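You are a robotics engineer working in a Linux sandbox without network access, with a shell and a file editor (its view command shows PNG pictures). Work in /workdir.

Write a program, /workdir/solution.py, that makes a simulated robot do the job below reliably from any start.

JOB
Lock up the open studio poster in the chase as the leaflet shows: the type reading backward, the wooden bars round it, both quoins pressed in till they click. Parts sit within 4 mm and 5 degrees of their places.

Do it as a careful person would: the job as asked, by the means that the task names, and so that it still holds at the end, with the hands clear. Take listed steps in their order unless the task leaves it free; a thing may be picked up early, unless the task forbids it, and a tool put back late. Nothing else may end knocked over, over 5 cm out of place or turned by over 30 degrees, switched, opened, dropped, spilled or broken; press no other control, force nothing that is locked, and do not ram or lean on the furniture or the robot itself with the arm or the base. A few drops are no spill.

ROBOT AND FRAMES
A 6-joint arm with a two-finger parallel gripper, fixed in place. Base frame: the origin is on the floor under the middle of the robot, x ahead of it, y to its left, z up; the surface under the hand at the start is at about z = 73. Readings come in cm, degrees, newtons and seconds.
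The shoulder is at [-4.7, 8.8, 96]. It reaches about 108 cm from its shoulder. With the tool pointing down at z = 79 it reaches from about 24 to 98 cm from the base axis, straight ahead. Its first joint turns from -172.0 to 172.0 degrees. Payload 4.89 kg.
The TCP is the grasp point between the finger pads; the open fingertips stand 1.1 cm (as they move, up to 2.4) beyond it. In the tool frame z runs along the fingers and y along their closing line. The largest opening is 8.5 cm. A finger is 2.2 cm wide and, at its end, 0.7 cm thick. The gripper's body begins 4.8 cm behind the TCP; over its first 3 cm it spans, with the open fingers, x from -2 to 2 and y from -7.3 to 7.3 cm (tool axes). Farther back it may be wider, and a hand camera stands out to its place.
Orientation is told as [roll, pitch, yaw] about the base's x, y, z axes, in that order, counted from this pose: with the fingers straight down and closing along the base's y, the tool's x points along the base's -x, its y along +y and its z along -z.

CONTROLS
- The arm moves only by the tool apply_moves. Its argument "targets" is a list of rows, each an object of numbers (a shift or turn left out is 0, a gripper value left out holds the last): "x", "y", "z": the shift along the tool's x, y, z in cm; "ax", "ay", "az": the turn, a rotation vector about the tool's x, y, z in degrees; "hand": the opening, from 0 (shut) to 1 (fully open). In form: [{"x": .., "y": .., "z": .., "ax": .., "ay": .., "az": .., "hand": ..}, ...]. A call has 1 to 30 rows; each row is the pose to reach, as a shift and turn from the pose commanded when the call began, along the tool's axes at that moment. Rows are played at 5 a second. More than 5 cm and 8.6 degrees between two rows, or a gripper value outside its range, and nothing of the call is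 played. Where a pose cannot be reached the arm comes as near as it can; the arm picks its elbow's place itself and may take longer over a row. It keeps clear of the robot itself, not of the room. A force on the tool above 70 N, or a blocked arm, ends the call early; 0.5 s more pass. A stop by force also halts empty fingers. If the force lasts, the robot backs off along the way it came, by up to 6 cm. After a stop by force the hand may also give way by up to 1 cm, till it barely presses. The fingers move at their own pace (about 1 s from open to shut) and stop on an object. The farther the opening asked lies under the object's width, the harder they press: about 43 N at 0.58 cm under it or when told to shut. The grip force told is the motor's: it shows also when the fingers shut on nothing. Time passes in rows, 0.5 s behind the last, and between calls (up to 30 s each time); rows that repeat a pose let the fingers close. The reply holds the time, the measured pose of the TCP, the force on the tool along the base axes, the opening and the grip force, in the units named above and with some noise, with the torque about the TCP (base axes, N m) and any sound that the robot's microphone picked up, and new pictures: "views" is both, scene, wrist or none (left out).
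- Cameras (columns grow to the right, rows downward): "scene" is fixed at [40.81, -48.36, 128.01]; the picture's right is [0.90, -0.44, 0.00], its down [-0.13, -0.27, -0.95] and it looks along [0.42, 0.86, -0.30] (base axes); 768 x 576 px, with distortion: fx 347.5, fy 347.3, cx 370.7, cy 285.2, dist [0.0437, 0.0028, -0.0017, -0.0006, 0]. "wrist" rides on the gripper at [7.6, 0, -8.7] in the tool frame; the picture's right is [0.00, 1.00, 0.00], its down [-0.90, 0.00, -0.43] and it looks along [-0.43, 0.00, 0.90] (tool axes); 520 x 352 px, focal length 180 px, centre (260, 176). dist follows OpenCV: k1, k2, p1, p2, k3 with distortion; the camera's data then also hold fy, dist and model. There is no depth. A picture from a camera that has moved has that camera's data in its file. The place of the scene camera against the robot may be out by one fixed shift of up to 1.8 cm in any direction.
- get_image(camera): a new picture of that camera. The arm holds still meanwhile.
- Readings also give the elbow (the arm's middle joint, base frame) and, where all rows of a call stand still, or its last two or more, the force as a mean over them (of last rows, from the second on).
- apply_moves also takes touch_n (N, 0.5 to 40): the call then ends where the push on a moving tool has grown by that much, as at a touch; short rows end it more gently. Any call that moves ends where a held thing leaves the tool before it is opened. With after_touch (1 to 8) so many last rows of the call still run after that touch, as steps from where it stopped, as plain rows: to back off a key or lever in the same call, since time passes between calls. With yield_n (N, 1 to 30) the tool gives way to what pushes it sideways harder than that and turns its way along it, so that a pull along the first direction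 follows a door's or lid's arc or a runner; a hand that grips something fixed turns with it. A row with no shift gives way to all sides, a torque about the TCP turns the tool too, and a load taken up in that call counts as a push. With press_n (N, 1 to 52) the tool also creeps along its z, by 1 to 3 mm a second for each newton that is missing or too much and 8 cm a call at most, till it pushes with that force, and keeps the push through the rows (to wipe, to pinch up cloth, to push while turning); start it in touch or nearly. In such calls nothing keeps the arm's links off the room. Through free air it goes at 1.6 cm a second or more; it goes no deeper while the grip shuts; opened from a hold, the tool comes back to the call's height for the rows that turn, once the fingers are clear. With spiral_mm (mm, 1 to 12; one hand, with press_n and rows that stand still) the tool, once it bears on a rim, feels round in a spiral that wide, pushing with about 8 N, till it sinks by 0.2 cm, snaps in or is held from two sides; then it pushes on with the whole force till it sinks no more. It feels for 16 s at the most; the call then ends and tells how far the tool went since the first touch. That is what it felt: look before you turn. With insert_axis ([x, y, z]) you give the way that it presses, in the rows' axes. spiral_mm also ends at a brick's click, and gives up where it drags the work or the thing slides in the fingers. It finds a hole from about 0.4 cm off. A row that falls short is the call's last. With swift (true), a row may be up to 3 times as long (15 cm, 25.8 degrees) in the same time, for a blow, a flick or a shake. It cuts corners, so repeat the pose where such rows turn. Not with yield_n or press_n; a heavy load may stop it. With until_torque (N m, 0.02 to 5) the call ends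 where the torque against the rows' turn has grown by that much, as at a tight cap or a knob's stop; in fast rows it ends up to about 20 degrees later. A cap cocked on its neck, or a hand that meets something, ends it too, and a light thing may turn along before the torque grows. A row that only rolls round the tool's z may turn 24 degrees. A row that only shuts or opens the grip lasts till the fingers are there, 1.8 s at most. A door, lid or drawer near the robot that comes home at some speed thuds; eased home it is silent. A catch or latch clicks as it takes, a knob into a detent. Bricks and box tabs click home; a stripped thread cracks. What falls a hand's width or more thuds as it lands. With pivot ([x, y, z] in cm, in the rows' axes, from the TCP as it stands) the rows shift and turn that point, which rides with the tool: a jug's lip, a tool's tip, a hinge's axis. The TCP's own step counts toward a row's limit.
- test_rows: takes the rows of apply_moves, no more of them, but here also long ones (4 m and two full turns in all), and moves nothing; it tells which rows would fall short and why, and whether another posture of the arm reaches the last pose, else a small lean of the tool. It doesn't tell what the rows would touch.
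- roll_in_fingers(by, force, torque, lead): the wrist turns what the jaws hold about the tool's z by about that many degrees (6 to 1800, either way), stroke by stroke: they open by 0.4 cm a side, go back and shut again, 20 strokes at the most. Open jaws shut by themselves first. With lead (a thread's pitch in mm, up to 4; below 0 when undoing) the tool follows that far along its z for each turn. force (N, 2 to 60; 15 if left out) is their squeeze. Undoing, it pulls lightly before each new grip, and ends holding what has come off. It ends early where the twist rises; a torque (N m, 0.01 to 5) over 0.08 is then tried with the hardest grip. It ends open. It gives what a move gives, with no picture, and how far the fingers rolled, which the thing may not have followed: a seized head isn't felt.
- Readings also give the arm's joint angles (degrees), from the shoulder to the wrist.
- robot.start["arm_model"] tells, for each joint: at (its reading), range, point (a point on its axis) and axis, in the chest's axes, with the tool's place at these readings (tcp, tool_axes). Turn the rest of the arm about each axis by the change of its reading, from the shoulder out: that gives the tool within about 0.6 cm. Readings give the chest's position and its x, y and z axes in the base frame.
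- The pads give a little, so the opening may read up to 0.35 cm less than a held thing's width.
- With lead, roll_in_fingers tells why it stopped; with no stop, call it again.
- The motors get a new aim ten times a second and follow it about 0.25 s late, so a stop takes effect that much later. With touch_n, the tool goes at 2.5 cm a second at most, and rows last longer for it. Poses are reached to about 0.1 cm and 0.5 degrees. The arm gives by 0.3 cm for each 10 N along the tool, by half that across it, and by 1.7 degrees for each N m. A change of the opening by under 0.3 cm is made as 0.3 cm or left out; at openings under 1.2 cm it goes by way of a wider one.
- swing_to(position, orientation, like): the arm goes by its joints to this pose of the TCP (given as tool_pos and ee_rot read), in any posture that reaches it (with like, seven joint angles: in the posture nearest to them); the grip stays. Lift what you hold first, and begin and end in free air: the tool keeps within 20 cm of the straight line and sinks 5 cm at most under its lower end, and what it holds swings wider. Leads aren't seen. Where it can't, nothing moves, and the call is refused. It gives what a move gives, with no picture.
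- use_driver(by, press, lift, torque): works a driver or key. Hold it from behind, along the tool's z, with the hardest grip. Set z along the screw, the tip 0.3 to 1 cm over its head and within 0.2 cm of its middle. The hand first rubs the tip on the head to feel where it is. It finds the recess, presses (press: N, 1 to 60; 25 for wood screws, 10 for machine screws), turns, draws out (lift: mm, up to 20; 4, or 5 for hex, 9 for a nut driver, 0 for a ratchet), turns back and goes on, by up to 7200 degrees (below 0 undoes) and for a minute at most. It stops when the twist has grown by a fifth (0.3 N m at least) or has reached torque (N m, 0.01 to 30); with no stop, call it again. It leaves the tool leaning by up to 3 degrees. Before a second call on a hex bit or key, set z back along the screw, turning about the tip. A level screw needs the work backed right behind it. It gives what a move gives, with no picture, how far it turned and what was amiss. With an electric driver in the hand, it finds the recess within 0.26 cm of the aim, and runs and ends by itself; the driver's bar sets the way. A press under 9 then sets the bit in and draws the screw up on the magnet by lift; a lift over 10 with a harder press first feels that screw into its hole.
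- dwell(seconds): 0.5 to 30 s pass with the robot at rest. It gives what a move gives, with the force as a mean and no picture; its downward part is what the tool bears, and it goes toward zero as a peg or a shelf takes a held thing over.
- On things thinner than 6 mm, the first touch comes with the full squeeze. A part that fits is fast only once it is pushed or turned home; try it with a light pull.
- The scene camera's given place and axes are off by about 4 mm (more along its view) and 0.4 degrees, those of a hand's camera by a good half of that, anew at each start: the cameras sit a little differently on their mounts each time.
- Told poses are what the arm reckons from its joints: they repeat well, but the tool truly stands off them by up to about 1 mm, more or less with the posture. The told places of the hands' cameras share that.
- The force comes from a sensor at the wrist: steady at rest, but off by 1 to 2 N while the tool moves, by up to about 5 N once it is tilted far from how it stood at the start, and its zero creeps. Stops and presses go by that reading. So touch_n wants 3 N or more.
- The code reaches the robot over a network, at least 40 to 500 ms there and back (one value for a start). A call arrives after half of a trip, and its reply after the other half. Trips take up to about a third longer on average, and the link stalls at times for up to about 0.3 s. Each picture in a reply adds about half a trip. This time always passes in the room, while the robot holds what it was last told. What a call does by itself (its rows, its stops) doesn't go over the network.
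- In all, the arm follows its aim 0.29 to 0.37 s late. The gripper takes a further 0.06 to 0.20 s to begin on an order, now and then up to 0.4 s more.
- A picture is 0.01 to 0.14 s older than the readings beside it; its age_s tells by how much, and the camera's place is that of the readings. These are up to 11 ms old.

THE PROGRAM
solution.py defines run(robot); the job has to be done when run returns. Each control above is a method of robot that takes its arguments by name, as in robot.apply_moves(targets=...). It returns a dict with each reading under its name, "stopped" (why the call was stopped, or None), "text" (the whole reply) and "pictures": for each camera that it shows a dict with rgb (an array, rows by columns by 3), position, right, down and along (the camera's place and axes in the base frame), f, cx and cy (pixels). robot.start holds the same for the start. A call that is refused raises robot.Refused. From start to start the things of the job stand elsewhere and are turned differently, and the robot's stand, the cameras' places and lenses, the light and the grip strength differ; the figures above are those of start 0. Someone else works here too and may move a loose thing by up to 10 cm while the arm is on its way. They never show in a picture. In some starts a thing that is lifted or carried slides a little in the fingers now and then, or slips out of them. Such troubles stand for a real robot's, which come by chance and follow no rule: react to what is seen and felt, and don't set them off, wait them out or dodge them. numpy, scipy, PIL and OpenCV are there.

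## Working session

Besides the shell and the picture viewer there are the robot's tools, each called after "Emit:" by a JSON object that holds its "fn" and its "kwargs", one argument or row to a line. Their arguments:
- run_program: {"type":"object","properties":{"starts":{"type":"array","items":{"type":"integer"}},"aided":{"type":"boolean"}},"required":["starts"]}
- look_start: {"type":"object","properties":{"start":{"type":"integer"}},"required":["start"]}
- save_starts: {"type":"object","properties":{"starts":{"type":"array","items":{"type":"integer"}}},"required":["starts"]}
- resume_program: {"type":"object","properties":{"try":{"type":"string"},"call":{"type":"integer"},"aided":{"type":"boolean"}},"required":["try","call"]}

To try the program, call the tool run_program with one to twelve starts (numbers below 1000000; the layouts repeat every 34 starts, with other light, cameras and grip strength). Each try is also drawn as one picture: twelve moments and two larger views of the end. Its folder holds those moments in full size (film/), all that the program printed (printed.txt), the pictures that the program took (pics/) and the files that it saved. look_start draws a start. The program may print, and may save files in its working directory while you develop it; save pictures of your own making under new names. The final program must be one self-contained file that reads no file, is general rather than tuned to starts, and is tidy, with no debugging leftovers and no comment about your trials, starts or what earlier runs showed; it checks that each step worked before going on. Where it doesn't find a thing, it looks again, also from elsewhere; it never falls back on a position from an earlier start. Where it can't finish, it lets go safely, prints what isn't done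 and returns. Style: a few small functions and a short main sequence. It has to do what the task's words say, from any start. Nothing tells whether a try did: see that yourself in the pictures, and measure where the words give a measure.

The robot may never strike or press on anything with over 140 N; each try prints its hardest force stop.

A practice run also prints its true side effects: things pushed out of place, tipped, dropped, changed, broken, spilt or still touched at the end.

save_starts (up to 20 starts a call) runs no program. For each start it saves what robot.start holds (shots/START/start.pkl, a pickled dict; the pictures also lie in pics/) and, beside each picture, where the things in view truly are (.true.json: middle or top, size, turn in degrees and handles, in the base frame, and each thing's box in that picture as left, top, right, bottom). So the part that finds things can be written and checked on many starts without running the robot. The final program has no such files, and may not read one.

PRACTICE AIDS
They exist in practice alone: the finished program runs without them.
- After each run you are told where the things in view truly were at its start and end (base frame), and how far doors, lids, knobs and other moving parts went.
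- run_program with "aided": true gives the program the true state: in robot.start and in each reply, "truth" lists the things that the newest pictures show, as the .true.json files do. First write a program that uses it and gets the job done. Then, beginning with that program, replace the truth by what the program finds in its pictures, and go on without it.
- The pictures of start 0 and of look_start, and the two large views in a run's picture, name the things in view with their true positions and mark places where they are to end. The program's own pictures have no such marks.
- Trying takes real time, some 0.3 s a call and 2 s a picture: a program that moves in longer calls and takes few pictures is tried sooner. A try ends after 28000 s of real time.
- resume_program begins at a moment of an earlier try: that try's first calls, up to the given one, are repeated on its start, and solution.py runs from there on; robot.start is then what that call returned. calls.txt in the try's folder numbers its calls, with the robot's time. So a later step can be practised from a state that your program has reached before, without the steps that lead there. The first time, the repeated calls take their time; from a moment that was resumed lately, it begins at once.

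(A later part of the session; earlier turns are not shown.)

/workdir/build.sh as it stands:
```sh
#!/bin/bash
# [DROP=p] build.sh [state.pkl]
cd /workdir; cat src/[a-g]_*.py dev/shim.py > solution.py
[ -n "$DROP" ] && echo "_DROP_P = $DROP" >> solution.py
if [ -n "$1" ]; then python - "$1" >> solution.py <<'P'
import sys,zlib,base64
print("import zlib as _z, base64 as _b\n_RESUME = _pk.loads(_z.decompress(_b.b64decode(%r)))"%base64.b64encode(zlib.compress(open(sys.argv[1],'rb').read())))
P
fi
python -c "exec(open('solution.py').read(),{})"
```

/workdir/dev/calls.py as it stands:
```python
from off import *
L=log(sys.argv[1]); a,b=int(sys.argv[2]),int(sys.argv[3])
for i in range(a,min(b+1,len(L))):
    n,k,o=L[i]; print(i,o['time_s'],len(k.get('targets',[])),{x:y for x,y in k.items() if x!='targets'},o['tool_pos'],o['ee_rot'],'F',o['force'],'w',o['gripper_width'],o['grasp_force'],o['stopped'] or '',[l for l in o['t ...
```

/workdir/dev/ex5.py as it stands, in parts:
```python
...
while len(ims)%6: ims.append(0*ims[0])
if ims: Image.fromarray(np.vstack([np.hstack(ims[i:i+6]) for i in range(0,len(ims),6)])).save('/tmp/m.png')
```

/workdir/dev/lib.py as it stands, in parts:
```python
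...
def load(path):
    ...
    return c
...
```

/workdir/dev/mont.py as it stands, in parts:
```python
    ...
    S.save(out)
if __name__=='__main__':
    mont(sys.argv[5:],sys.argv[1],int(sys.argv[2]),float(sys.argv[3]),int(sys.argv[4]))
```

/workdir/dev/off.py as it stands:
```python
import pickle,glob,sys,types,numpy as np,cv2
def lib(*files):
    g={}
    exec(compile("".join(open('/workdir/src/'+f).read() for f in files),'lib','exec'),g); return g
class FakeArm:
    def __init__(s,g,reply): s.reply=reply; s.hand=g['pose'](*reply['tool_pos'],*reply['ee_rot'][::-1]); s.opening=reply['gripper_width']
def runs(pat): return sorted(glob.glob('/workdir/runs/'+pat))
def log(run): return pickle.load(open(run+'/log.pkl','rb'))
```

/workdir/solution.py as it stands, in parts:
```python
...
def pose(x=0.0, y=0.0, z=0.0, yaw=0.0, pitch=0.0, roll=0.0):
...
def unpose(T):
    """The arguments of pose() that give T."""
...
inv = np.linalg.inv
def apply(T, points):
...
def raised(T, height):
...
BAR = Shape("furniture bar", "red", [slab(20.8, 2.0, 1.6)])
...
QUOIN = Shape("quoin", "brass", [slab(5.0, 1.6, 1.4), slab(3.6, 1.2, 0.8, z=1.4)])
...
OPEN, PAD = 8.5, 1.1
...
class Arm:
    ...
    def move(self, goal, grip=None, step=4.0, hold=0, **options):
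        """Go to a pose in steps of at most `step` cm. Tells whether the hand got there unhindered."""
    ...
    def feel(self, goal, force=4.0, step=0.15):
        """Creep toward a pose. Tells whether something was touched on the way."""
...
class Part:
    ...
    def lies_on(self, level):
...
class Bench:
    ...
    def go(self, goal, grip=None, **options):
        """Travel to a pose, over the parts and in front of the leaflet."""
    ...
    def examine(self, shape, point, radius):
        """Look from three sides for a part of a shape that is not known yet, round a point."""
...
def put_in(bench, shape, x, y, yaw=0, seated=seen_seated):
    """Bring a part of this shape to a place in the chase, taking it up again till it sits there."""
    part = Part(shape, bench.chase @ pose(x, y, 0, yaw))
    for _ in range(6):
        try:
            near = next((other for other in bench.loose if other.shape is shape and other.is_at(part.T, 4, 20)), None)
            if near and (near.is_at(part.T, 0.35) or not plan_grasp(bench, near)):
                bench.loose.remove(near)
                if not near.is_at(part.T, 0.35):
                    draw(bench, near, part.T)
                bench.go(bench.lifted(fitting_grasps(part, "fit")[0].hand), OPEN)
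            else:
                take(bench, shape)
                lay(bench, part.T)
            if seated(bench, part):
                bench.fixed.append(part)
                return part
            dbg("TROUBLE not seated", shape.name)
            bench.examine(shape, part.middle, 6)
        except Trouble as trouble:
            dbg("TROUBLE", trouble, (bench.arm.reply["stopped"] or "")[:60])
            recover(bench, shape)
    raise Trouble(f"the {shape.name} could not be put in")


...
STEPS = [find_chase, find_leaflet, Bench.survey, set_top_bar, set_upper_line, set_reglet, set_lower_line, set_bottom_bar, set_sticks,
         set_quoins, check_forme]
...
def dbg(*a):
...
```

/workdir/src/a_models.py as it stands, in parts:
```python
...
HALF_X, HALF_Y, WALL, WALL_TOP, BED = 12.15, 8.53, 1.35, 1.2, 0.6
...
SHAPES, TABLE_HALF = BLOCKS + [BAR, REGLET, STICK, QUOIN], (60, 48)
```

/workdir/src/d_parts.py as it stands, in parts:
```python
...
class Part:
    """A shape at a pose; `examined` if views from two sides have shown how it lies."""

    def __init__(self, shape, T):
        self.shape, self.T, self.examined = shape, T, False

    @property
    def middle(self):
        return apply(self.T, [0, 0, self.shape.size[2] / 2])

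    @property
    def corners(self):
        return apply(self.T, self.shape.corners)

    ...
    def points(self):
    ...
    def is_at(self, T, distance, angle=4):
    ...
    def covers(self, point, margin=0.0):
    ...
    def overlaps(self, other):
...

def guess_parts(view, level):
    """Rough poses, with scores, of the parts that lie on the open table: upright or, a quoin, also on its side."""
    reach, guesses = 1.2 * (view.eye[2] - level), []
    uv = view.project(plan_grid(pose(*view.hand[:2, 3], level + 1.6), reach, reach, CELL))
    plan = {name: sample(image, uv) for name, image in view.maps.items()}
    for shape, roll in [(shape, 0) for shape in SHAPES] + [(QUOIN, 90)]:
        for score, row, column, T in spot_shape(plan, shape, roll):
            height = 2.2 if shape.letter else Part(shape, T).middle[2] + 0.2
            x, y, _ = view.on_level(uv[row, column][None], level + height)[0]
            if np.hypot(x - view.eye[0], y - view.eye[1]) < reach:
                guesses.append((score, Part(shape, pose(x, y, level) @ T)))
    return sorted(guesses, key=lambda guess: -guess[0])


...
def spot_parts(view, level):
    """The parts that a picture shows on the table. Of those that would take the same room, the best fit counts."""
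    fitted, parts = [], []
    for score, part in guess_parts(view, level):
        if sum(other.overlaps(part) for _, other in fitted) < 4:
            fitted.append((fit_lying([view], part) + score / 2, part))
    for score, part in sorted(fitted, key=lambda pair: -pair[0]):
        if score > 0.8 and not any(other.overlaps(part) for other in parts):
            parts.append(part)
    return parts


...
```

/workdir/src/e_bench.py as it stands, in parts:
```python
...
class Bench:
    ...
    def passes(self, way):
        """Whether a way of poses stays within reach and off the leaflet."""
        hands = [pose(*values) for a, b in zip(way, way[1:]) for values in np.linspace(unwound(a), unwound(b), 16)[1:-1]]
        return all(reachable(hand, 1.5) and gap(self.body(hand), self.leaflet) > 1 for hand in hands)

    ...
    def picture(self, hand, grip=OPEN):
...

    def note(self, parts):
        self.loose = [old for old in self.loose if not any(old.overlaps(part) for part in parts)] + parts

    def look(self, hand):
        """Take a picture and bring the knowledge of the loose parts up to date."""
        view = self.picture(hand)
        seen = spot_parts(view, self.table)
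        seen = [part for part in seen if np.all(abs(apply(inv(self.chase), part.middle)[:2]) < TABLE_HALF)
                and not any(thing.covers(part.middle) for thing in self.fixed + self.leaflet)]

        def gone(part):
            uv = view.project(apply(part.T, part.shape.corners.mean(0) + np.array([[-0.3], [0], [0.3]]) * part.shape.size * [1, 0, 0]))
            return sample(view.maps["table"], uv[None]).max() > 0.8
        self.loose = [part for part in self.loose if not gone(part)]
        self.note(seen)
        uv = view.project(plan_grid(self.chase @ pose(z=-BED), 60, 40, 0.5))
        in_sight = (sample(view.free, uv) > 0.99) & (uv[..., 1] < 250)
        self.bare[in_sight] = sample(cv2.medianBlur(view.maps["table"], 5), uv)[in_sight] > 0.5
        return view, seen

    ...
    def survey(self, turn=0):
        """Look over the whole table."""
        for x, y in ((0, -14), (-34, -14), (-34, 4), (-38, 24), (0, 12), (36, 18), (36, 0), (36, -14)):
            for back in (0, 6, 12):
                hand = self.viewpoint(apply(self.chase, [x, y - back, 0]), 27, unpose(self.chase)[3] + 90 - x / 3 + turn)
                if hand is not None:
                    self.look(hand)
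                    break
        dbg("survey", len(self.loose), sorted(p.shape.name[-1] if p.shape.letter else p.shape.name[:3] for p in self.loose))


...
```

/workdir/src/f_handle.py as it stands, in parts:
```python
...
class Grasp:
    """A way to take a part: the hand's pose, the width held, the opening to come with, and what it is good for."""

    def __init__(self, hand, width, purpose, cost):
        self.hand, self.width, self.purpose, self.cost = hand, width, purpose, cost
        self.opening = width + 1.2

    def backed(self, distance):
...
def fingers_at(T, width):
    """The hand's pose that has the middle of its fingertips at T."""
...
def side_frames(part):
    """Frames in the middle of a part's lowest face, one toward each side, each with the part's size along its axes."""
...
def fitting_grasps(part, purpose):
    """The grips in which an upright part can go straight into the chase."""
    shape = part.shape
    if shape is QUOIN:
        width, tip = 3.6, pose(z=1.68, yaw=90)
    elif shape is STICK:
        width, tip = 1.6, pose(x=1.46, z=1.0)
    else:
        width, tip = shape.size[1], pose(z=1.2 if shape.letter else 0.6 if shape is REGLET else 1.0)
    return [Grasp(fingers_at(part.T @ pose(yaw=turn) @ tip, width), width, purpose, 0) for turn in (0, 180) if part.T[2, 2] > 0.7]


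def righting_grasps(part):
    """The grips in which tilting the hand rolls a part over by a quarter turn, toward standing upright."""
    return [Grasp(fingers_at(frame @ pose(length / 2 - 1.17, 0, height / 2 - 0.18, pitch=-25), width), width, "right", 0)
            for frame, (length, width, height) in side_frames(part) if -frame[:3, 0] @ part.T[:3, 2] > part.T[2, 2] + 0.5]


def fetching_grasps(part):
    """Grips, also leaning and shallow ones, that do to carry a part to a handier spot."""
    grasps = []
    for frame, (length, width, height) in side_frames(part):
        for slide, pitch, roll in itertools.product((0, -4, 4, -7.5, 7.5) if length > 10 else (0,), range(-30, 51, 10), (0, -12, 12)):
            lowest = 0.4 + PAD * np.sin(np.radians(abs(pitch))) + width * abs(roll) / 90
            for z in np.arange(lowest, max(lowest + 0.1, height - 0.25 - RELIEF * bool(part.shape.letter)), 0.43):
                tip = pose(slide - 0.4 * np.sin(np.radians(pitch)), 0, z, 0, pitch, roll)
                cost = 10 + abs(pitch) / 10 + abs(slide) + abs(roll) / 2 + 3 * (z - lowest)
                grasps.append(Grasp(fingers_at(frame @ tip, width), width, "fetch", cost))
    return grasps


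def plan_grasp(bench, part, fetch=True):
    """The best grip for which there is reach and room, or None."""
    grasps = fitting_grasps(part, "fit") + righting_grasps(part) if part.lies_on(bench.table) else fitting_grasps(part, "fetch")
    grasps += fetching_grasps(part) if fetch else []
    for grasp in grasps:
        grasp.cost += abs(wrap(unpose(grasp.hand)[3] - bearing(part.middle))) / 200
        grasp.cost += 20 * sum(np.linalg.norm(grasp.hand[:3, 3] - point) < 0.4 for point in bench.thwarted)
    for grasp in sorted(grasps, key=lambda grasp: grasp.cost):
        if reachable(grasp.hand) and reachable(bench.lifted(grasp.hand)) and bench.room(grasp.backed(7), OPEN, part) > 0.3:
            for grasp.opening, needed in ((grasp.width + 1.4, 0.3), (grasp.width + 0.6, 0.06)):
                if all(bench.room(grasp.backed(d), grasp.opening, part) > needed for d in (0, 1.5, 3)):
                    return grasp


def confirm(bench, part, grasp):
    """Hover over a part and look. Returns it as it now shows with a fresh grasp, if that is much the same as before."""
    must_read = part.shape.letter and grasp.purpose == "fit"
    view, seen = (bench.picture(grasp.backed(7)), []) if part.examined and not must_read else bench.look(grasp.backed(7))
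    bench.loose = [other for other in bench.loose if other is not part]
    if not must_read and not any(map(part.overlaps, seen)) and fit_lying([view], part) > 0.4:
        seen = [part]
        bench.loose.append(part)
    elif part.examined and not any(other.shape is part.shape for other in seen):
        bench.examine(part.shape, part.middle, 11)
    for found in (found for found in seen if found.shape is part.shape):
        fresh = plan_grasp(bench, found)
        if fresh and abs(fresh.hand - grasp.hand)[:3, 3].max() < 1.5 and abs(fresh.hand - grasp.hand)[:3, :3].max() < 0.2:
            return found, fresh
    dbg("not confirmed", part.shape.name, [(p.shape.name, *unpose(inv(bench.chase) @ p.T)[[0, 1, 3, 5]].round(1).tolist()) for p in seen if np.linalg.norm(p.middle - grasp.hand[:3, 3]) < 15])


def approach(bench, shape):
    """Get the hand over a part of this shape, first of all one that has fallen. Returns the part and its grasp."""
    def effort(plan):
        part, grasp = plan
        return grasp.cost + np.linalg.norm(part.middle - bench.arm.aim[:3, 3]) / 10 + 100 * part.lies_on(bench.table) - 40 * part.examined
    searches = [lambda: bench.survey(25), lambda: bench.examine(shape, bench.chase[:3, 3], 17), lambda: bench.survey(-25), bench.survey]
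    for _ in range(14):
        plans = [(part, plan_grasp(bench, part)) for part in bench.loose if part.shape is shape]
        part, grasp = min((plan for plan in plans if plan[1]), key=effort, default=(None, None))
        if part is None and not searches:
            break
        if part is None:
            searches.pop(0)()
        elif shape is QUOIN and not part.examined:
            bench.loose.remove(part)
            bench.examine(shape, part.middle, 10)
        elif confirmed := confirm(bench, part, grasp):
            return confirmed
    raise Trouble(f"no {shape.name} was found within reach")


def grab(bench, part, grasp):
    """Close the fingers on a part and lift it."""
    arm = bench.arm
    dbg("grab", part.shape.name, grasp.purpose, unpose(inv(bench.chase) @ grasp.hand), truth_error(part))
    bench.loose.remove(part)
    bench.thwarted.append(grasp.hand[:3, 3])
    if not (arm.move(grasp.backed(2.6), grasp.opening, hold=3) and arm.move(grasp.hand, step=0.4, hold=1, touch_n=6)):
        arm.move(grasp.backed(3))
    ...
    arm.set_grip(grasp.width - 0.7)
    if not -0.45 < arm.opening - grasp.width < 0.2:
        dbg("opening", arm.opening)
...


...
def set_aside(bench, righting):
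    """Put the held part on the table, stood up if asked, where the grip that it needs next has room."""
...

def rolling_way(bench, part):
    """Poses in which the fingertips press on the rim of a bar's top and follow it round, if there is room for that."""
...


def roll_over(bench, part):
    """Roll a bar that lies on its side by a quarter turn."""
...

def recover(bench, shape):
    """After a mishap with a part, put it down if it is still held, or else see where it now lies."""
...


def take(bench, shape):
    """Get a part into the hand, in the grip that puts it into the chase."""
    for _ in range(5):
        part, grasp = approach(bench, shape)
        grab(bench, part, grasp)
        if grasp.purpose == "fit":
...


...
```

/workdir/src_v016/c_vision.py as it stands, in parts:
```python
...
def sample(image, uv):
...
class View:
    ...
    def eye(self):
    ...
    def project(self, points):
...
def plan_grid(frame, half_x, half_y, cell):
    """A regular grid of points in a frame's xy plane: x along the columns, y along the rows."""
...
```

Emit:
{"fn": "resume_program", "kwargs": {
  "try": "022_start46",
  "call": 22,
  "aided": true
}}

```text
start 46: the program ran to its end; ended at 352 s after 117 calls; force stops 0; side effects: none; picture: runs/023_start46/film.png
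truly, at the start (base frame, cm): long furniture bar middle [70.8, 22.8, 73.8], turned 48.0 degrees; star type block middle [39.6, 43.4, 74.2], turned 44.0 degrees; letter o type block middle [45.2, 52.1, 74.2], turned 173.0 degrees; letter p type block middle [51.1, 78.5, 74.2], turned 89.0 degrees; letter e type block middle [32.7, 72.7, 74.2], turned 47.0 degrees; letter n type block middle [70.1, 53.7, 74.2], turned -57.0 degrees; star type block middle [47.9, 66.3, 74.2], turned 150.0 degrees; thin reglet middle [90.0, 37.2, 73.8], turned 41.0 degrees; letter s type block middle [43.8, 29.0, 74.2], turned 8.0 degrees; letter t type block middle [25.2, 50.4, 74.2], turned -40.0 degrees; letter u type block middle [23.9, 58.8, 74.2], turned 131.0 degrees; letter d type block middle [50.8, 59.4, 74.2], turned 120.0 degrees; letter i type block middle [33.6, 52.8, 74.2], turned -29.0 degrees; letter o type block middle [24.4, 75.6, 74.2], turned -102.0 degrees; long furniture bar middle [87.7, 20.3, 73.8], turned 52.0 degrees; side stick middle [81.1, -0.4, 73.8], turned -86.0 degrees
truly, at the end (base frame, cm): long furniture bar middle [70.8, 22.8, 73.8], turned 48.0 degrees; star type block middle [39.6, 43.4, 74.2], turned 44.0 degrees; letter o type block middle [45.2, 52.1, 74.2], turned 173.0 degrees; letter p type block middle [51.1, 78.5, 74.2], turned 89.0 degrees; letter e type block middle [32.7, 72.7, 74.2], turned 47.0 degrees; star type block middle [47.9, 66.3, 74.2], turned 150.0 degrees; thin reglet middle [81.5, 23.2, 73.8], turned 44.0 degrees; letter s type block middle [43.8, 29.0, 74.2], turned 8.0 degrees; letter t type block middle [25.2, 50.4, 74.2], turned -40.0 degrees; letter u type block middle [23.9, 58.8, 74.2], turned 131.0 degrees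; letter d type block middle [50.8, 59.4, 74.2], turned 120.0 degrees; letter i type block middle [33.6, 52.8, 74.2], turned -29.0 degrees; letter o type block middle [24.4, 75.6, 74.2], turned -102.0 degrees; long furniture bar middle [69.8, 4.3, 73.8], turned -47.0 degrees; side stick middle [81.1, -0.4, 73.8], turned -86.0 degrees; side stick middle [96.6, 9.0, 73.8], turned -153.0 degrees
The forme is locked up.
cpu 26
```

```bash
cd /workdir && grep -v fits runs/023_start46/dbg.txt | cut -c1-140
```

```text
[0] STEP 3 _test
[1] grab reglet fetch [ 21.82  19.51   2.38  85.79 -10.     0.  ] T(0.06 0.04 0.2 tilt 0 z 73.0)
[5] aside [ 26.     3.65   2.5   90.   -10.    -0.  ]
[14] examine reglet [[26.0, 4.0, -0.6, 89.9, -0.0, 0.0]] T(0.05 0.05 0.1 tilt 0 z 73.0)
[18] roll [ 0.07 -0.    0.13] [-0.4, 0.2, 2.5]
[19] roll [0.02 0.04 0.07] [-0.2, -0.2, 2.9]
[20] roll [-0.02  0.01 -0.08] [0.0, 0.0, 0.7]
[21] roll [-0.03  0.05 -0.07] [-0.1, 0.5, 0.1]
[25] examine reglet [[27.3, 4.1, 0.0, -90.3, 0.0, 90.0]] T(0.01 0.01 0.3 tilt 90 z 73.0)
[29] roll [0.05 0.02 0.12] [-0.1, 0.1, 3.1]
[30] roll [-0.03 -0.01  0.1 ] [-1.1, 0.0, 3.3]
[31] roll [0.01 0.02 0.07] [0.3, -0.1, 1.9]
[32] roll [-0.03 -0.01 -0.03] [-0.3, 0.5, 0.1]
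[36] examine reglet [[27.2, 4.1, -0.6, 89.4, -0.0, -0.0]] 
[41] roll [ 0.02 -0.03  0.11] [-0.2, 0.1, 2.8]
[42] roll [0.09 0.02 0.1 ] [0.0, 0.7, 3.6]
[43] roll [ 0.01  0.07 -0.03] [-0.2, 0.3, 0.4]
[44] roll [-0.    0.03 -0.06] [0.5, 0.0, 0.4]
[48] examine reglet [[25.9, 4.0, 0.0, 89.5, -0.0, 90.0]] T(-0.00 -0.02 0.5 tilt 90 z 73.0)
[52] roll [-0.02  0.03  0.12] [-0.8, 0.0, 2.8]
[53] roll [-0.06  0.01  0.1 ] [-0.7, -0.8, 3.8]
[54] roll [0.04 0.01 0.01] [-0.6, 1.0, 3.2]
[55] roll [ 0.05  0.04 -0.04] [0.4, -0.5, 0.2]
[59] examine reglet [[25.8, 4.0, -0.6, 89.3, -0.0, -0.0]] T(0.02 0.02 -0.3 tilt 0 z 73.0)
[60] grab furniture bar fit [32.2   6.27  2.82 96.93 -0.    0.  ] T(0.05 0.07 0.1 tilt 0 z 73.0)
[64] aside [ 31.   -17.     2.94  -0.    -0.     0.  ]
[73] examine furniture bar [[31.0, -17.0, -0.6, 179.8, 0.0, 0.0]] T(-0.03 -0.06 0.2 tilt 0 z 73.0)
[77] roll [-0.01 -0.02  0.14] [-0.5, -0.2, 5.1]
[78] roll [ 0.02 -0.04  0.09] [-0.8, 0.7, 4.0]
[79] roll [-0.    0.04 -0.13] [-0.6, -0.2, -0.1]
[80] roll [-0.01  0.04 -0.02] [-0.2, 0.1, 0.0]
[84] examine furniture bar [[31.0, -17.2, -0.6, 179.9, 0.0, -0.0]] T(0.01 -0.03 0.1 tilt 0 z 73.0)
[88] roll [0.01 0.01 0.13] [-0.4, 0.8, 2.7]
[89] roll [ 0.06 -0.05  0.1 ] [-0.2, 0.4, 3.8]
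[90] roll [-0.06 -0.   -0.08] [-0.1, 0.1, 0.1]
[91] roll [-0.01 -0.02 -0.04] [-0.6, 0.0, 0.5]
[95] examine furniture bar [[31.0, -17.4, -0.6, 178.6, 0.0, 0.0]] T(0.04 -0.02 0.5 tilt 0 z 73.0)
[99] roll [-0.   -0.03  0.11] [1.0, 0.1, 4.5]
[100] roll [-0.07 -0.01  0.12] [0.2, -0.5, 2.3]
[101] roll [-0.    0.   -0.04] [-0.6, 0.1, 0.2]
[102] roll [-0.02  0.05 -0.03] [-0.3, -0.2, 0.1]
[106] examine furniture bar [[30.9, -17.7, -0.6, -2.4, -0.0, 0.0]] T(-0.03 -0.01 0.4 tilt 0 z 73.0)
[110] roll [-0.03  0.03  0.12] [-1.7, 0.1, 5.4]
[111] roll [-0.05  0.01  0.09] [0.2, 0.6, 2.4]
[112] roll [ 0.02 -0.01 -0.08] [0.3, 0.6, 0.6]
[113] roll [ 0.01 -0.02 -0.04] [-0.3, 0.2, 0.6]
[117] examine furniture bar [[30.9, -17.6, -0.6, -2.3, 0.0, -0.0]] T(-0.05 0.02 0.3 tilt 0 z 73.0)
```

```bash
cd /workdir && python - <<'P'
def sub(f,a,b,n=1):
    s=open(f).read(); assert s.count(a)==n,(f,a,s.count(a)); open(f,'w').write(s.replace(a,b))
f='src/f_handle.py'
s=open(f).read(); a=s.index('def rolling_way'); b=s.index('def recover'); open(f,'w').write(s[:a]+'''def roll_over(bench, part, grasp):
    """Roll a bar off its side with the fingertips, and see how it lies then."""
    bench.loose.remove(part)
    bench.go(raised(grasp.way[0], 2), OPEN, hold=2)
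    if bench.arm.feel(raised(grasp.way[0], -0.4)):
        for hand in grasp.way:
            bench.arm.move(hand, step=0.2, hold=1)
            dbg("NOTE roll", unpose(inv(hand) @ bench.arm.hand)[:3], bench.arm.reply["force"])
    bench.examine(part.shape, part.middle, 6)


'''+s[b:])
sub(f,'''purpose, cost):
        self.hand, self.width, self.purpose, self.cost = hand, width, purpose, cost''','''purpose, cost=0.0, way=()):
        self.hand, self.width, self.purpose, self.cost, self.way = hand, width, purpose, cost, way''')
sub(f,'width, purpose, 0) for turn','width, purpose) for turn')
sub(f,'width, "right", 0)','width, "right")')
sub(f,'''def fetching_grasps(part):''','''def rolling_grasps(part):
    """The ways in which the fingertips press on the upper rim of a bar that lies on its side, and follow it round."""
    grasps = []
    for (frame, (length, width, height)), yaw in itertools.product(side_frames(part), (90, -90)):
        rims = [apply(pose(y=width / 2, roll=-angle), [0, -height / 3, height - 0.18]) for angle in (0, 22, 44, 66)]
        way = [fingers_at(frame @ pose(0, y + PAD, z, yaw), OPEN) for _, y, z in rims]
        if length > 10 and part.T[2, 2] < 0.7:
            grasps.append(Grasp(way[-1], OPEN - 1.4, "roll", way=way))
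    return grasps


def fetching_grasps(part):''')
sub(f,'''    grasps = fitting_grasps(part, "fit") + righting_grasps(part) if part.lies_on(bench.table) else fitting_grasps(part, "fetch")
''','''    if part.lies_on(bench.table):
        grasps = fitting_grasps(part, "fit") + righting_grasps(part) + rolling_grasps(part)
    else:
        grasps = fitting_grasps(part, "fetch")
''')
sub(f,'elif shape is QUOIN and not part.examined:','elif not part.examined and (shape is QUOIN or part.T[2, 2] < 0.7):')
sub(f,'if not -0.45 < arm.opening','if not -0.36 < arm.opening')
sub(f,'''    for _ in range(5):
        part, grasp = approach(bench, shape)
''','''    for _ in range(6):
        part, grasp = approach(bench, shape)
        if grasp.purpose == "roll":
            roll_over(bench, part, grasp)
            continue
''')
P
./build.sh runs/022_start45/state3.pkl; cat >> solution.py <<'P'
_stb = set_top_bar
def _test(bench):
    bench.loose = [p for p in bench.loose if not (p.shape is BAR and apply(inv(bench.chase), p.middle)[0] > 30)]
    recover(bench, BAR); _stb(bench)
    part, grasp = approach(bench, BAR); grab(bench, part, grasp); set_aside(bench, False)
STEPS[3:] = [_test]
P
```

```text
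(no output)
```

Emit:
{"fn": "resume_program", "kwargs": {
  "try": "022_start45",
  "call": 57
}}

```text
start 45: the program ran to its end; ended at 259 s after 51 calls; force stops 0; side effects: none; picture: runs/024_start45/film.png
truly, at the start (base frame, cm): long furniture bar middle [72.3, 32.0, 73.8], turned 56.0 degrees; star type block middle [24.8, 56.8, 74.2], turned -78.0 degrees; letter o type block middle [42.2, 58.8, 74.2], turned 74.0 degrees; letter p type block middle [49.7, 65.4, 74.2], turned -74.0 degrees; letter e type block middle [45.7, 36.2, 74.2], turned 50.0 degrees; letter n type block middle [59.4, 76.2, 74.2], turned 152.0 degrees; star type block middle [33.4, 53.2, 74.2], turned 156.0 degrees; thin reglet middle [86.0, 4.4, 73.8], turned 120.0 degrees; letter s type block middle [60.3, 88.5, 74.2], turned -83.0 degrees; letter t type block middle [33.8, 90.3, 74.2], turned 150.0 degrees; letter u type block middle [29.6, 73.2, 74.2], turned -21.0 degrees; letter d type block middle [40.0, 69.0, 74.2], turned 82.0 degrees; letter i type block middle [19.5, 70.7, 74.2], turned -9.0 degrees; letter o type block middle [23.9, 65.8, 74.2], turned 49.0 degrees; long furniture bar middle [86.7, 24.6, 73.8], turned 44.0 degrees; side stick middle [77.8, 24.0, 73.8], turned -130.0 degrees
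truly, at the end (base frame, cm): long furniture bar middle [74.7, 10.3, 73.8], turned -45.0 degrees; star type block middle [24.8, 56.8, 74.2], turned -78.0 degrees; letter o type block middle [42.2, 58.8, 74.2], turned 74.0 degrees; letter p type block middle [49.7, 65.4, 74.2], turned -74.0 degrees; letter e type block middle [45.7, 36.2, 74.2], turned 50.0 degrees; letter n type block middle [59.4, 76.2, 74.2], turned 152.0 degrees; star type block middle [33.4, 53.2, 74.2], turned 156.0 degrees; thin reglet middle [86.0, 4.4, 73.8], turned 120.0 degrees; letter s type block middle [60.3, 88.5, 74.2], turned -83.0 degrees; letter d type block middle [40.0, 69.0, 74.2], turned 82.0 degrees; long furniture bar middle [65.8, 50.6, 74.4], turned -45.0 degrees; side stick middle [77.8, 24.0, 73.8], turned -130.0 degrees; side stick middle [92.9, 22.7, 73.8], turned 57.0 degrees; spring quoin middle [91.7, 11.0, 73.8], turned 22.0 degrees; spring quoin middle [61.1, 22.1, 73.8], turned -117.0 degrees; iron chase middle [60.5, 45.6, 73.9], turned -45.0 degrees
The forme is locked up.
cpu 10
```

```bash
cd /workdir && grep -v fits runs/024_start45/dbg.txt | cut -c1-140; for r in 38:74 41:22 44:107; do grep -B4 "^\[${r#*:}\] survey" runs/022_start${r%:*}/dbg.txt | cut -c1-150; done; python dev/calls.py runs/022_start49 350 353 | cut -c1-250
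```

```text
[0] STEP 3 _test
[5] examine furniture bar [[12.4, -2.5, 2.1, 4.3, 0.0, -90.0]] 
[6] grab furniture bar fetch [12.27 -1.65  3.96  4.34  0.    0.  ] 
[10] aside [ 34.   -15.     2.36  -0.    -0.     0.  ]
[19] examine furniture bar [[34.0, -14.2, 0.4, -180.0, -0.0, -90.0]] 
[23] NOTE roll [ 0.01 -0.05  0.16] [-0.7, -0.7, 4.5]
[24] NOTE roll [0.06 0.   0.12] [1.0, 0.1, 3.0]
[25] NOTE roll [ 0.02  0.   -0.09] [0.6, 0.1, 0.6]
[26] NOTE roll [0.01 0.04 0.  ] [0.3, -0.1, -0.2]
[30] examine furniture bar [[34.0, -16.0, -0.6, 0.0, 0.0, 0.0]] 
[31] grab furniture bar fit [ 33.95 -15.93   2.82   0.11   0.     0.  ] 
[36] hold 1.0 [-0.01  0.01  0.09] 1.0 [0.01 0.02 0.07] 2.01
[38] lay 0.27 False [ 0.01 -0.07  0.26 -0.05 -0.   -0.  ] [0.4, -0.3, -0.3]
[42] grab furniture bar fit [ 18.04  -1.28   2.82 100.95  -0.     0.  ] 
[46] aside [ 35.   -15.     2.94  -0.    -0.     0.  ]
[49] aside [-21.26   5.15   2.22 -30.   -10.    -0.  ]
[56] grab letter N fit [-21.     5.01   2.68  59.41  -0.     0.  ] 
[61] hold 0.68 [-0.05 -0.03 -0.05] 0.69 [-0.03 -0.09 -0.03] 5.0
[63] lay 0.39 False [-0.02  0.02  0.41 -0.26  0.1   0.2 ] [-0.1, 0.7, 1.4]
[74] survey 16 ['D', 'E', 'I', 'O', 'O', 'P', 'S', 'T', 'U', 'fur', 'quo', 'quo', 'r', 'reg', 'sid', 'sid']
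[13] chase [ 53.4   45.62  73.61 -44.98  -0.     0.  ] 0.72 [-0.11  0.13 -0.25 -0.25 -0.36 -0.04] 8
[13] STEP 1 find_leaflet
[14] leaflet [ 2.63 24.89 -0.6  -2.   -0.    0.  ] 0.83
[14] STEP 2 survey
[22] survey 18 ['D', 'I', 'N', 'O', 'O', 'P', 'S', 'T', 'U', 'fur', 'fur', 'quo', 'quo', 'r', 'r', 'reg', 'sid', 'sid']
[85] lay 0.39 False [ 0.03 -0.06  0.44 -0.16 -0.    0.  ] [-0.3, 0.2, 0.6]
[89] grab letter O fit [-19.35  11.54   2.68 154.62  -0.     0.  ] 
[94] hold 0.69 [-0.01  0.    0.14] 0.71 [ 0.   -0.04  0.15] 4.99
[96] lay 0.39 False [-0.03  0.06  0.43  0.21  0.1  -0.  ] [0.0, 0.2, 1.3]
[107] survey 13 ['D', 'I', 'O', 'S', 'T', 'U', 'fur', 'quo', 'quo', 'r', 'reg', 'sid', 'sid']
350 786.3 3 {} [81.94, 18.78, 79.35] [-0.1, -25.1, -127.7] F [0.0, 0.9, -0.2] w 5.0 45.8  []
351 790.3 16 {} [81.61, 19.58, 79.19] [0.4, 17.7, -11.3] F [0.5, 0.4, -0.5] w 5.0 45.7  []
352 792.4 16 {} [81.32, 19.81, 79.12] [-0.1, 34.4, 35.7] F [0.6, 1.4, 0.2] w 5.0 45.2  []
353 793.8 3 {} [81.34, 19.8, 79.11] [-0.1, 34.4, 35.6] F [0.5, 1.3, -0.4] w 5.0 45.3  []
```

```bash
cd /workdir && awk -F'[][]' '$2>=340 && $2<=362' runs/022_start49/dbg.txt | grep -v fits | cut -c1-150; python - <<'P'
import sys; sys.path.insert(0,'dev')
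from off import *
L=log('runs/022_start49'); print(L[352][2]['text'][:700]); print(L[351][2]['text'][:60])
P
grep -n "not conf" runs/022_start{38,41,44}/dbg.txt | cut -c1-200; cat dev/off.py | head -40
```

```text
[340] TROUBLE the arm was held up on its way stopped in row 26: the held thing left the tool; the command
[345] examine quoin [[34.4, -5.7, 0.2, -172.9, -0.0, 90.0]] 
[346] grab quoin right [ 34.12  -3.82   1.9  -82.82 -25.    -0.  ] 
[350] aside [ 32.6   -3.19   1.78 150.    60.     0.  ]
[352] TROUBLE the arm was held up on its way 
[353] aside [ 31.6   -3.19   1.78 150.    60.     0.  ]
time_s: 792.4
tool_pos: [81.32, 19.81, 79.12]
ee_rot: [-0.1, 34.4, 35.7]
force: [0.6, 1.4, 0.2]
wrist_torque: [-0.06, 0.05, 0.09]
gripper_width: 5.0
grasp_force: 45.2
joint angles: [9.4, 83.0, 0.0, 2.4, 53.9, 104.6, -22.2]
elbow: [47.51, 7.58, 101.19]
out of reach, approached as far as the arm can: row 7 (row 7: joint 3 at its end (1 is at the shoulder); short by 0.2 cm and 4.0 degrees)
joints allow a turn about the tool's z of: [190.0, -150.0]
chest position: [-0.01, 0.01, 96.0]
chest axes: [[1.0, 0.0001, 0.0], [-0.0001, 1.0, 0.0], [0.0, 0.0, 1.0]]
time_s: 790.3
tool_pos: [81.61, 19.58, 79.19]
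ee_rot: [0.4, 
import pickle,glob,sys,types,numpy as np,cv2
def lib(*files):
    g={}
    exec(compile("".join(open('/workdir/src/'+f).read() for f in files),'lib','exec'),g); return g
class FakeArm:
    def __init__(s,g,reply): s.reply=reply; s.hand=g['pose'](*reply['tool_pos'],*reply['ee_rot'][::-1]); s.opening=reply['gripper_width']
def runs(pat): return sorted(glob.glob('/workdir/runs/'+pat))
def log(run): return pickle.load(open(run+'/log.pkl','rb'))
```

```bash
cd /workdir && sed -i 's/reachable(hand, 1.5) and gap/reachable(hand, 0.7) and gap/' src/e_bench.py && cat > dev/replay.py <<'P'
"""replay.py run upto : runs the current source against the logged replies and tells how the list of loose parts changes"""
from off import *
import os
def replay(run,upto,hook=None):
    L=log(run); g=lib(*sorted(f for f in os.listdir('/workdir/src') if f.endswith('.py')))
    class Stop(BaseException): pass
    class R:
        start=L[0][2]; Refused=KeyError; i=0
        def apply_moves(s,**k):
            s.i+=1
            if s.i>upto or s.i>=len(L): raise Stop
            if bool(k.get('views'))!=bool(L[s.i][1].get('views')) : print('diverged',s.i); raise Stop
            return L[s.i][2]
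    r=R(); g.update(dbg=lambda *a:0,dbg_if=lambda *a:0,truth_error=lambda p:'',dbg_steps=lambda b,s:s)
    hook and hook(g,r)
    try: g['run'](r)
    except Stop: pass
    return g
def changes(g,r):
    B=g['Bench']; look=B.look
    def l(b,hand):
        old=list(b.loose); v,seen=look(b,hand)
        d=lambda p:(p.shape.name[-3:],*g['unpose'](g['inv'](b.chase)@p.T)[[0,1,3]].round().astype(int).tolist())
        for p in old:
            if p not in b.loose and not any(q.shape is p.shape and q.is_at(p.T,2,20) for q in seen):
                print(r.i,'lost',d(p),'->',[d(q) for q in seen if q.overlaps(p)],'px',v.project(p.middle).round(),'dist',round(np.linalg.norm(p.middle-v.eye)))
        return v,seen
    B.look=l
if __name__=='__main__':
    for a in sys.argv[1:]:
        run,upto=a.split(':'); print(run); replay(runs(run)[0],int(upto),changes)
P
cd dev; python replay.py 022_start38:168 022_start41:64 022_start44:108
```

```text
022_start38
17 lost ('r T', -11, 17, 82) -> [('r O', -11, 17, 83)] px [110. 163.] dist 39
56 lost ('r E', -30, 18, 159) -> [('r P', -29, 17, 67)] px [371. 217.] dist 27
67 lost ('r O', -12, 17, 84) -> [('bar', -1, 16, 171)] px [245. 280.] dist 43
67 lost ('bar', 6, 15, 172) -> [('bar', -1, 16, 171)] px [167. 243.] dist 40
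68 lost ('bar', -1, 16, 171) -> [] px [-28. 144.] dist 52
69 lost ('r P', -29, 17, 67) -> [('r E', -30, 18, 159)] px [188. 156.] dist 32
73 lost ('bar', 4, 15, 172) -> [('bar', 8, 15, 171)] px [407. 232.] dist 45
86 lost ('r O', -11, 17, 83) -> [('r D', -11, 17, 84)] px [235. 263.] dist 29
142 lost ('bar', 8, 15, 171) -> [('bar', 4, 15, 172)] px [399. 149.] dist 24
160 lost ('r D', -11, 17, 84) -> [('bar', -3, 16, 172)] px [245. 278.] dist 43
160 lost ('bar', 4, 15, 172) -> [('bar', -3, 16, 172)] px [175. 246.] dist 41
162 lost ('bar', -3, 16, 172) -> [('r O', -11, 17, 83)] px [-12.  35.] dist 42
166 lost ('bar', 4, 15, 172) -> [('bar', 9, 14, 171)] px [407. 232.] dist 45
168 lost ('bar', 9, 14, 171) -> [('bar', 4, 15, 172)] px [ 62. 164.] dist 29
022_start41
62 lost ('oin', 6, -17, 92) -> [('oin', 7, -17, 92)] px [522.  23.] dist 44
63 lost ('oin', 7, -17, 92) -> [('oin', 6, -17, 93)] px [452. 133.] dist 41
022_start44
19 lost ('bar', 30, 2, 89) -> [('bar', 30, 5, 90)] px [19. 27.] dist 42
23 lost ('ick', 51, 9, 62) -> [('ick', 50, 7, 62)] px [ 80. 200.] dist 30
45 lost ('r D', -23, -2, 69) -> [('tar', -22, -2, 152)] px [155. 233.] dist 28
56 lost ('oin', 0, -16, 31) -> [('oin', 0, -16, -148)] px [212.  44.] dist 19
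78 lost ('tar', -22, -2, 152) -> [('r D', -23, -2, 69)] px [356. 104.] dist 20
89 lost ('tar', -22, -12, 100) -> [('r I', -22, -11, 100)] px [508.  88.] dist 28
100 lost ('oin', 0, -16, -148) -> [('oin', 0, -16, 32)] px [265.  94.] dist 28
100 lost ('r I', -22, -11, 100) -> [('tar', -22, -12, 100)] px [371. 187.] dist 35
105 lost ('ick', 50, 7, 62) -> [('ick', 51, 10, 62)] px [144. -37.] dist 28
106 lost ('bar', 6, 16, 169) -> [('bar', 8, 16, 169)] px [397. 239.] dist 44
```

```bash
cd /workdir && python - <<'P'
def sub(f,a,b,n=1):
    s=open(f).read(); assert s.count(a)==n,(f,a,s.count(a)); open(f,'w').write(s.replace(a,b))
f='src/d_parts.py'
sub(f,'''    """A shape at a pose; `examined` if views from two sides have shown how it lies."""

    def __init__(self, shape, T):
        self.shape, self.T, self.examined = shape, T, False
''','''    """A shape at a pose, seen from some distance; `examined` if views from several sides have shown how it lies."""

    def __init__(self, shape, T, distance=0.0):
        self.shape, self.T, self.distance, self.examined = shape, T, distance, False
''')
sub(f,'''            if np.hypot(x - view.eye[0], y - view.eye[1]) < reach:
                guesses.append((score, Part(shape, pose(x, y, level) @ T)))''','''            if np.hypot(x - view.eye[0], y - view.eye[1]) < reach:
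                guesses.append((score, Part(shape, pose(x, y, level) @ T, np.linalg.norm(view.eye - [x, y, level]))))''')
f='src/e_bench.py'
s=open(f).read(); a=s.index('    def note(self'); b=s.index('        uv = view.project(plan_grid(self.chase @ pose(z=-BED), 60'); open(f,'w').write(s[:a]+'''    def look(self, hand):
        """Take a picture and bring the knowledge of the loose parts up to date. A nearer sight of a part counts for more."""
        view = self.picture(hand)

        def gone(part):
            uv = view.project(apply(part.T, part.shape.corners.mean(0) + np.outer([-0.3, 0, 0.3], [part.shape.size[0], 0, 0])))
            return sample(view.maps["table"], uv[None]).max() > 0.8

        def credible(part):
            return (np.all(abs(apply(inv(self.chase), part.middle)[:2]) < TABLE_HALF)
                    and not any(thing.covers(part.middle) for thing in self.fixed + self.leaflet)
                    and not any(old.distance < part.distance - 2 and old.overlaps(part) for old in known))
        known = [part for part in self.loose if not gone(part)]
        seen = list(filter(credible, spot_parts(view, self.table)))
        self.loose = [old for old in known if not any(map(old.overlaps, seen))] + seen
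'''+s[b:])
sub(f,'''        """Look over the whole table."""
''','''        """Look over the whole table afresh."""
        for part in self.loose:
            part.distance = 0 if part.examined else np.inf
''')
f='src/f_handle.py'
sub(f,'''    view, seen = (bench.picture(grasp.backed(7)), []) if part.examined and not must_read else bench.look(grasp.backed(7))
    bench.loose = [other for other in bench.loose if other is not part]
''','''    bench.loose.remove(part)
    view, seen = (bench.picture(grasp.backed(7)), []) if part.examined and not must_read else bench.look(grasp.backed(7))
''')
P
cd dev; cat > surv.py <<'P'
"""first-survey results of the current source on logged runs, against the truth-free count"""
from replay import *
from multiprocessing import Pool
def one(run):
    out=[]
    def hook(g,r):
        g['dbg']=lambda *a: out.append(a) if a[0]=='survey' else 0
    replay(run,22,hook); 
    want=sorted('D E I N O O P S T U fur fur quo quo r r reg sid sid'.split())
    got=out[0][2] if out else []
    from collections import Counter as C
    return run[-11:],list((C(want)-C(got)).elements()),list((C(got)-C(want)).elements())
if __name__=='__main__':
    for r in Pool(4).map(one,sum((runs(p) for p in sys.argv[1:]),[])):
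        if r[1] or r[2]: print(*r)
P
nproc; time python surv.py '020_*' '022_*'
```

```text
2
020_start36 ['O'] ['I']
022_start41 ['E'] []
real	3m37.538s
user	7m5.639s
sys	0m1.626s
```

```bash
cd /workdir/dev && cat > miss.py <<'P'
from replay import *
from PIL import Image
run,upto,x,y=sys.argv[1],int(sys.argv[2]),float(sys.argv[3]),float(sys.argv[4]); crops=[]
def hook(g,r):
    B=g['Bench']; pic=B.picture
    def p(b,*a):
        v=pic(b,*a)
        if b.white is not None and b.leaflet:
            u,w=v.project(np.array([x,y,75.])).round().astype(int)
            if 20<u<500 and 20<w<300:
                res=[]
                for sc,part in g['guess_parts'](v,b.table):
                    if np.hypot(*(part.middle[:2]-[x,y]))<3 and len(res)<5: res.append((part.shape.name[-3:],round(float(sc),2),round(g['fit_lying']([v],part),2)))
                print(r.i,u,w,round(np.linalg.norm(v.eye-[x,y,75])),res)
                im=np.pad(v.rgb.astype(np.uint8),((40,40),(40,40),(0,0)))[w:w+80,u:u+80]; crops.append(cv2.resize(im,None,fx=3,fy=3,interpolation=cv2.INTER_CUBIC))
        return v
    B.picture=p
replay(runs(run)[0],upto,hook); Image.fromarray(np.hstack(crops[:6])).save('/tmp/m.png')
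P
python miss.py 022_start41 22 42.1 35.3
```

```text
15 267 99 27 [('r E', 0.4, np.float64(0.57))]
```

View /tmp/m.png

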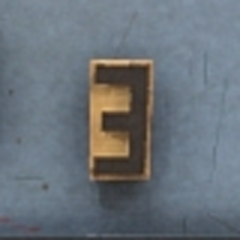

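```bash
cd /workdir/dev && cat > ovl.py <<'P'
from replay import *
from PIL import Image
crops=[]
for a in sys.argv[1:]:
    run,call,name=a.split(':'); run=runs(run)[0]; L=log(run); g=lib(*sorted(f for f in os.listdir('/workdir/src') if f.endswith('.py')))
    st=pickle.load(open(run+'/state4.pkl','rb'))[1]; v=g['View'](FakeArm(g,L[int(call)][2]),st['mount']); v.white=st['white']; v.maps=g['colour_maps'](v)
    sh=g[name]; T=st['chase']@g['pose'](*(g['inv'](st['chase'])@v.hand)[:2,3]); p=g['Part'](sh,T); print(g['fit_lying']([v],p,wanted=sh.signs<0))
    pts,found,nrm,n=g['find_edges'](v,g['even_contrast'](v,'wood'),sh,p.T,2,sh.signs<0); print(len(pts),n)
    u,w=v.project(p.middle).round().astype(int); im=cv2.resize(v.rgb[w-35:w+25,u-40:u+40].astype(np.uint8),None,fx=8,fy=8,interpolation=cv2.INTER_CUBIC)
    for q,c in ((v.project(g['apply'](p.T,sh.points[(sh.signs<0)&(sh.points[:,2]>2.2)])),(0,120,255)),(v.project(g['apply'](p.T,pts)),(0,255,0)),(found,(255,0,0))):
        for x,y in (q-[u-40,w-35]+.5)*8: cv2.circle(im,(int(x),int(y)),2,c,-1)
    crops.append(im)
Image.fromarray(np.hstack(crops)).save('/tmp/m.png')
P
python ovl.py 022_start38:96:TYPE_E 022_start46:76:TYPE_E
```

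```text
0.5573770491803278
46 61
0.5901639344262295
46 61
```

View /tmp/m.png

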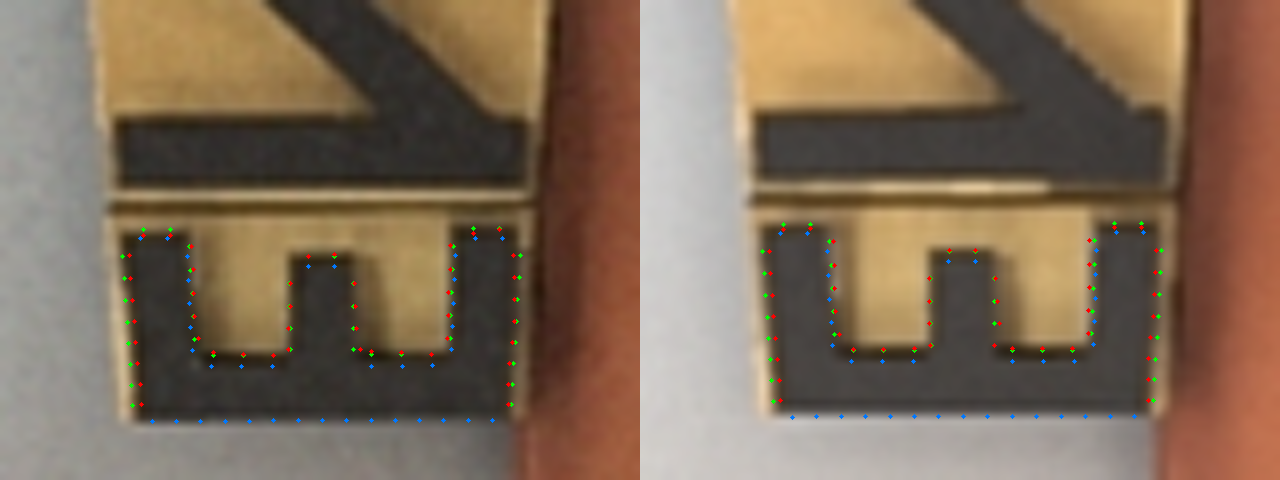

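```bash
cd /workdir && sed -i 's/if score > 0.8 and not any/if score > 0.73 and not any/' src/d_parts.py && cp -r src src_v024 && DROP=0.5 ./build.sh
```

```text
(no output)
```

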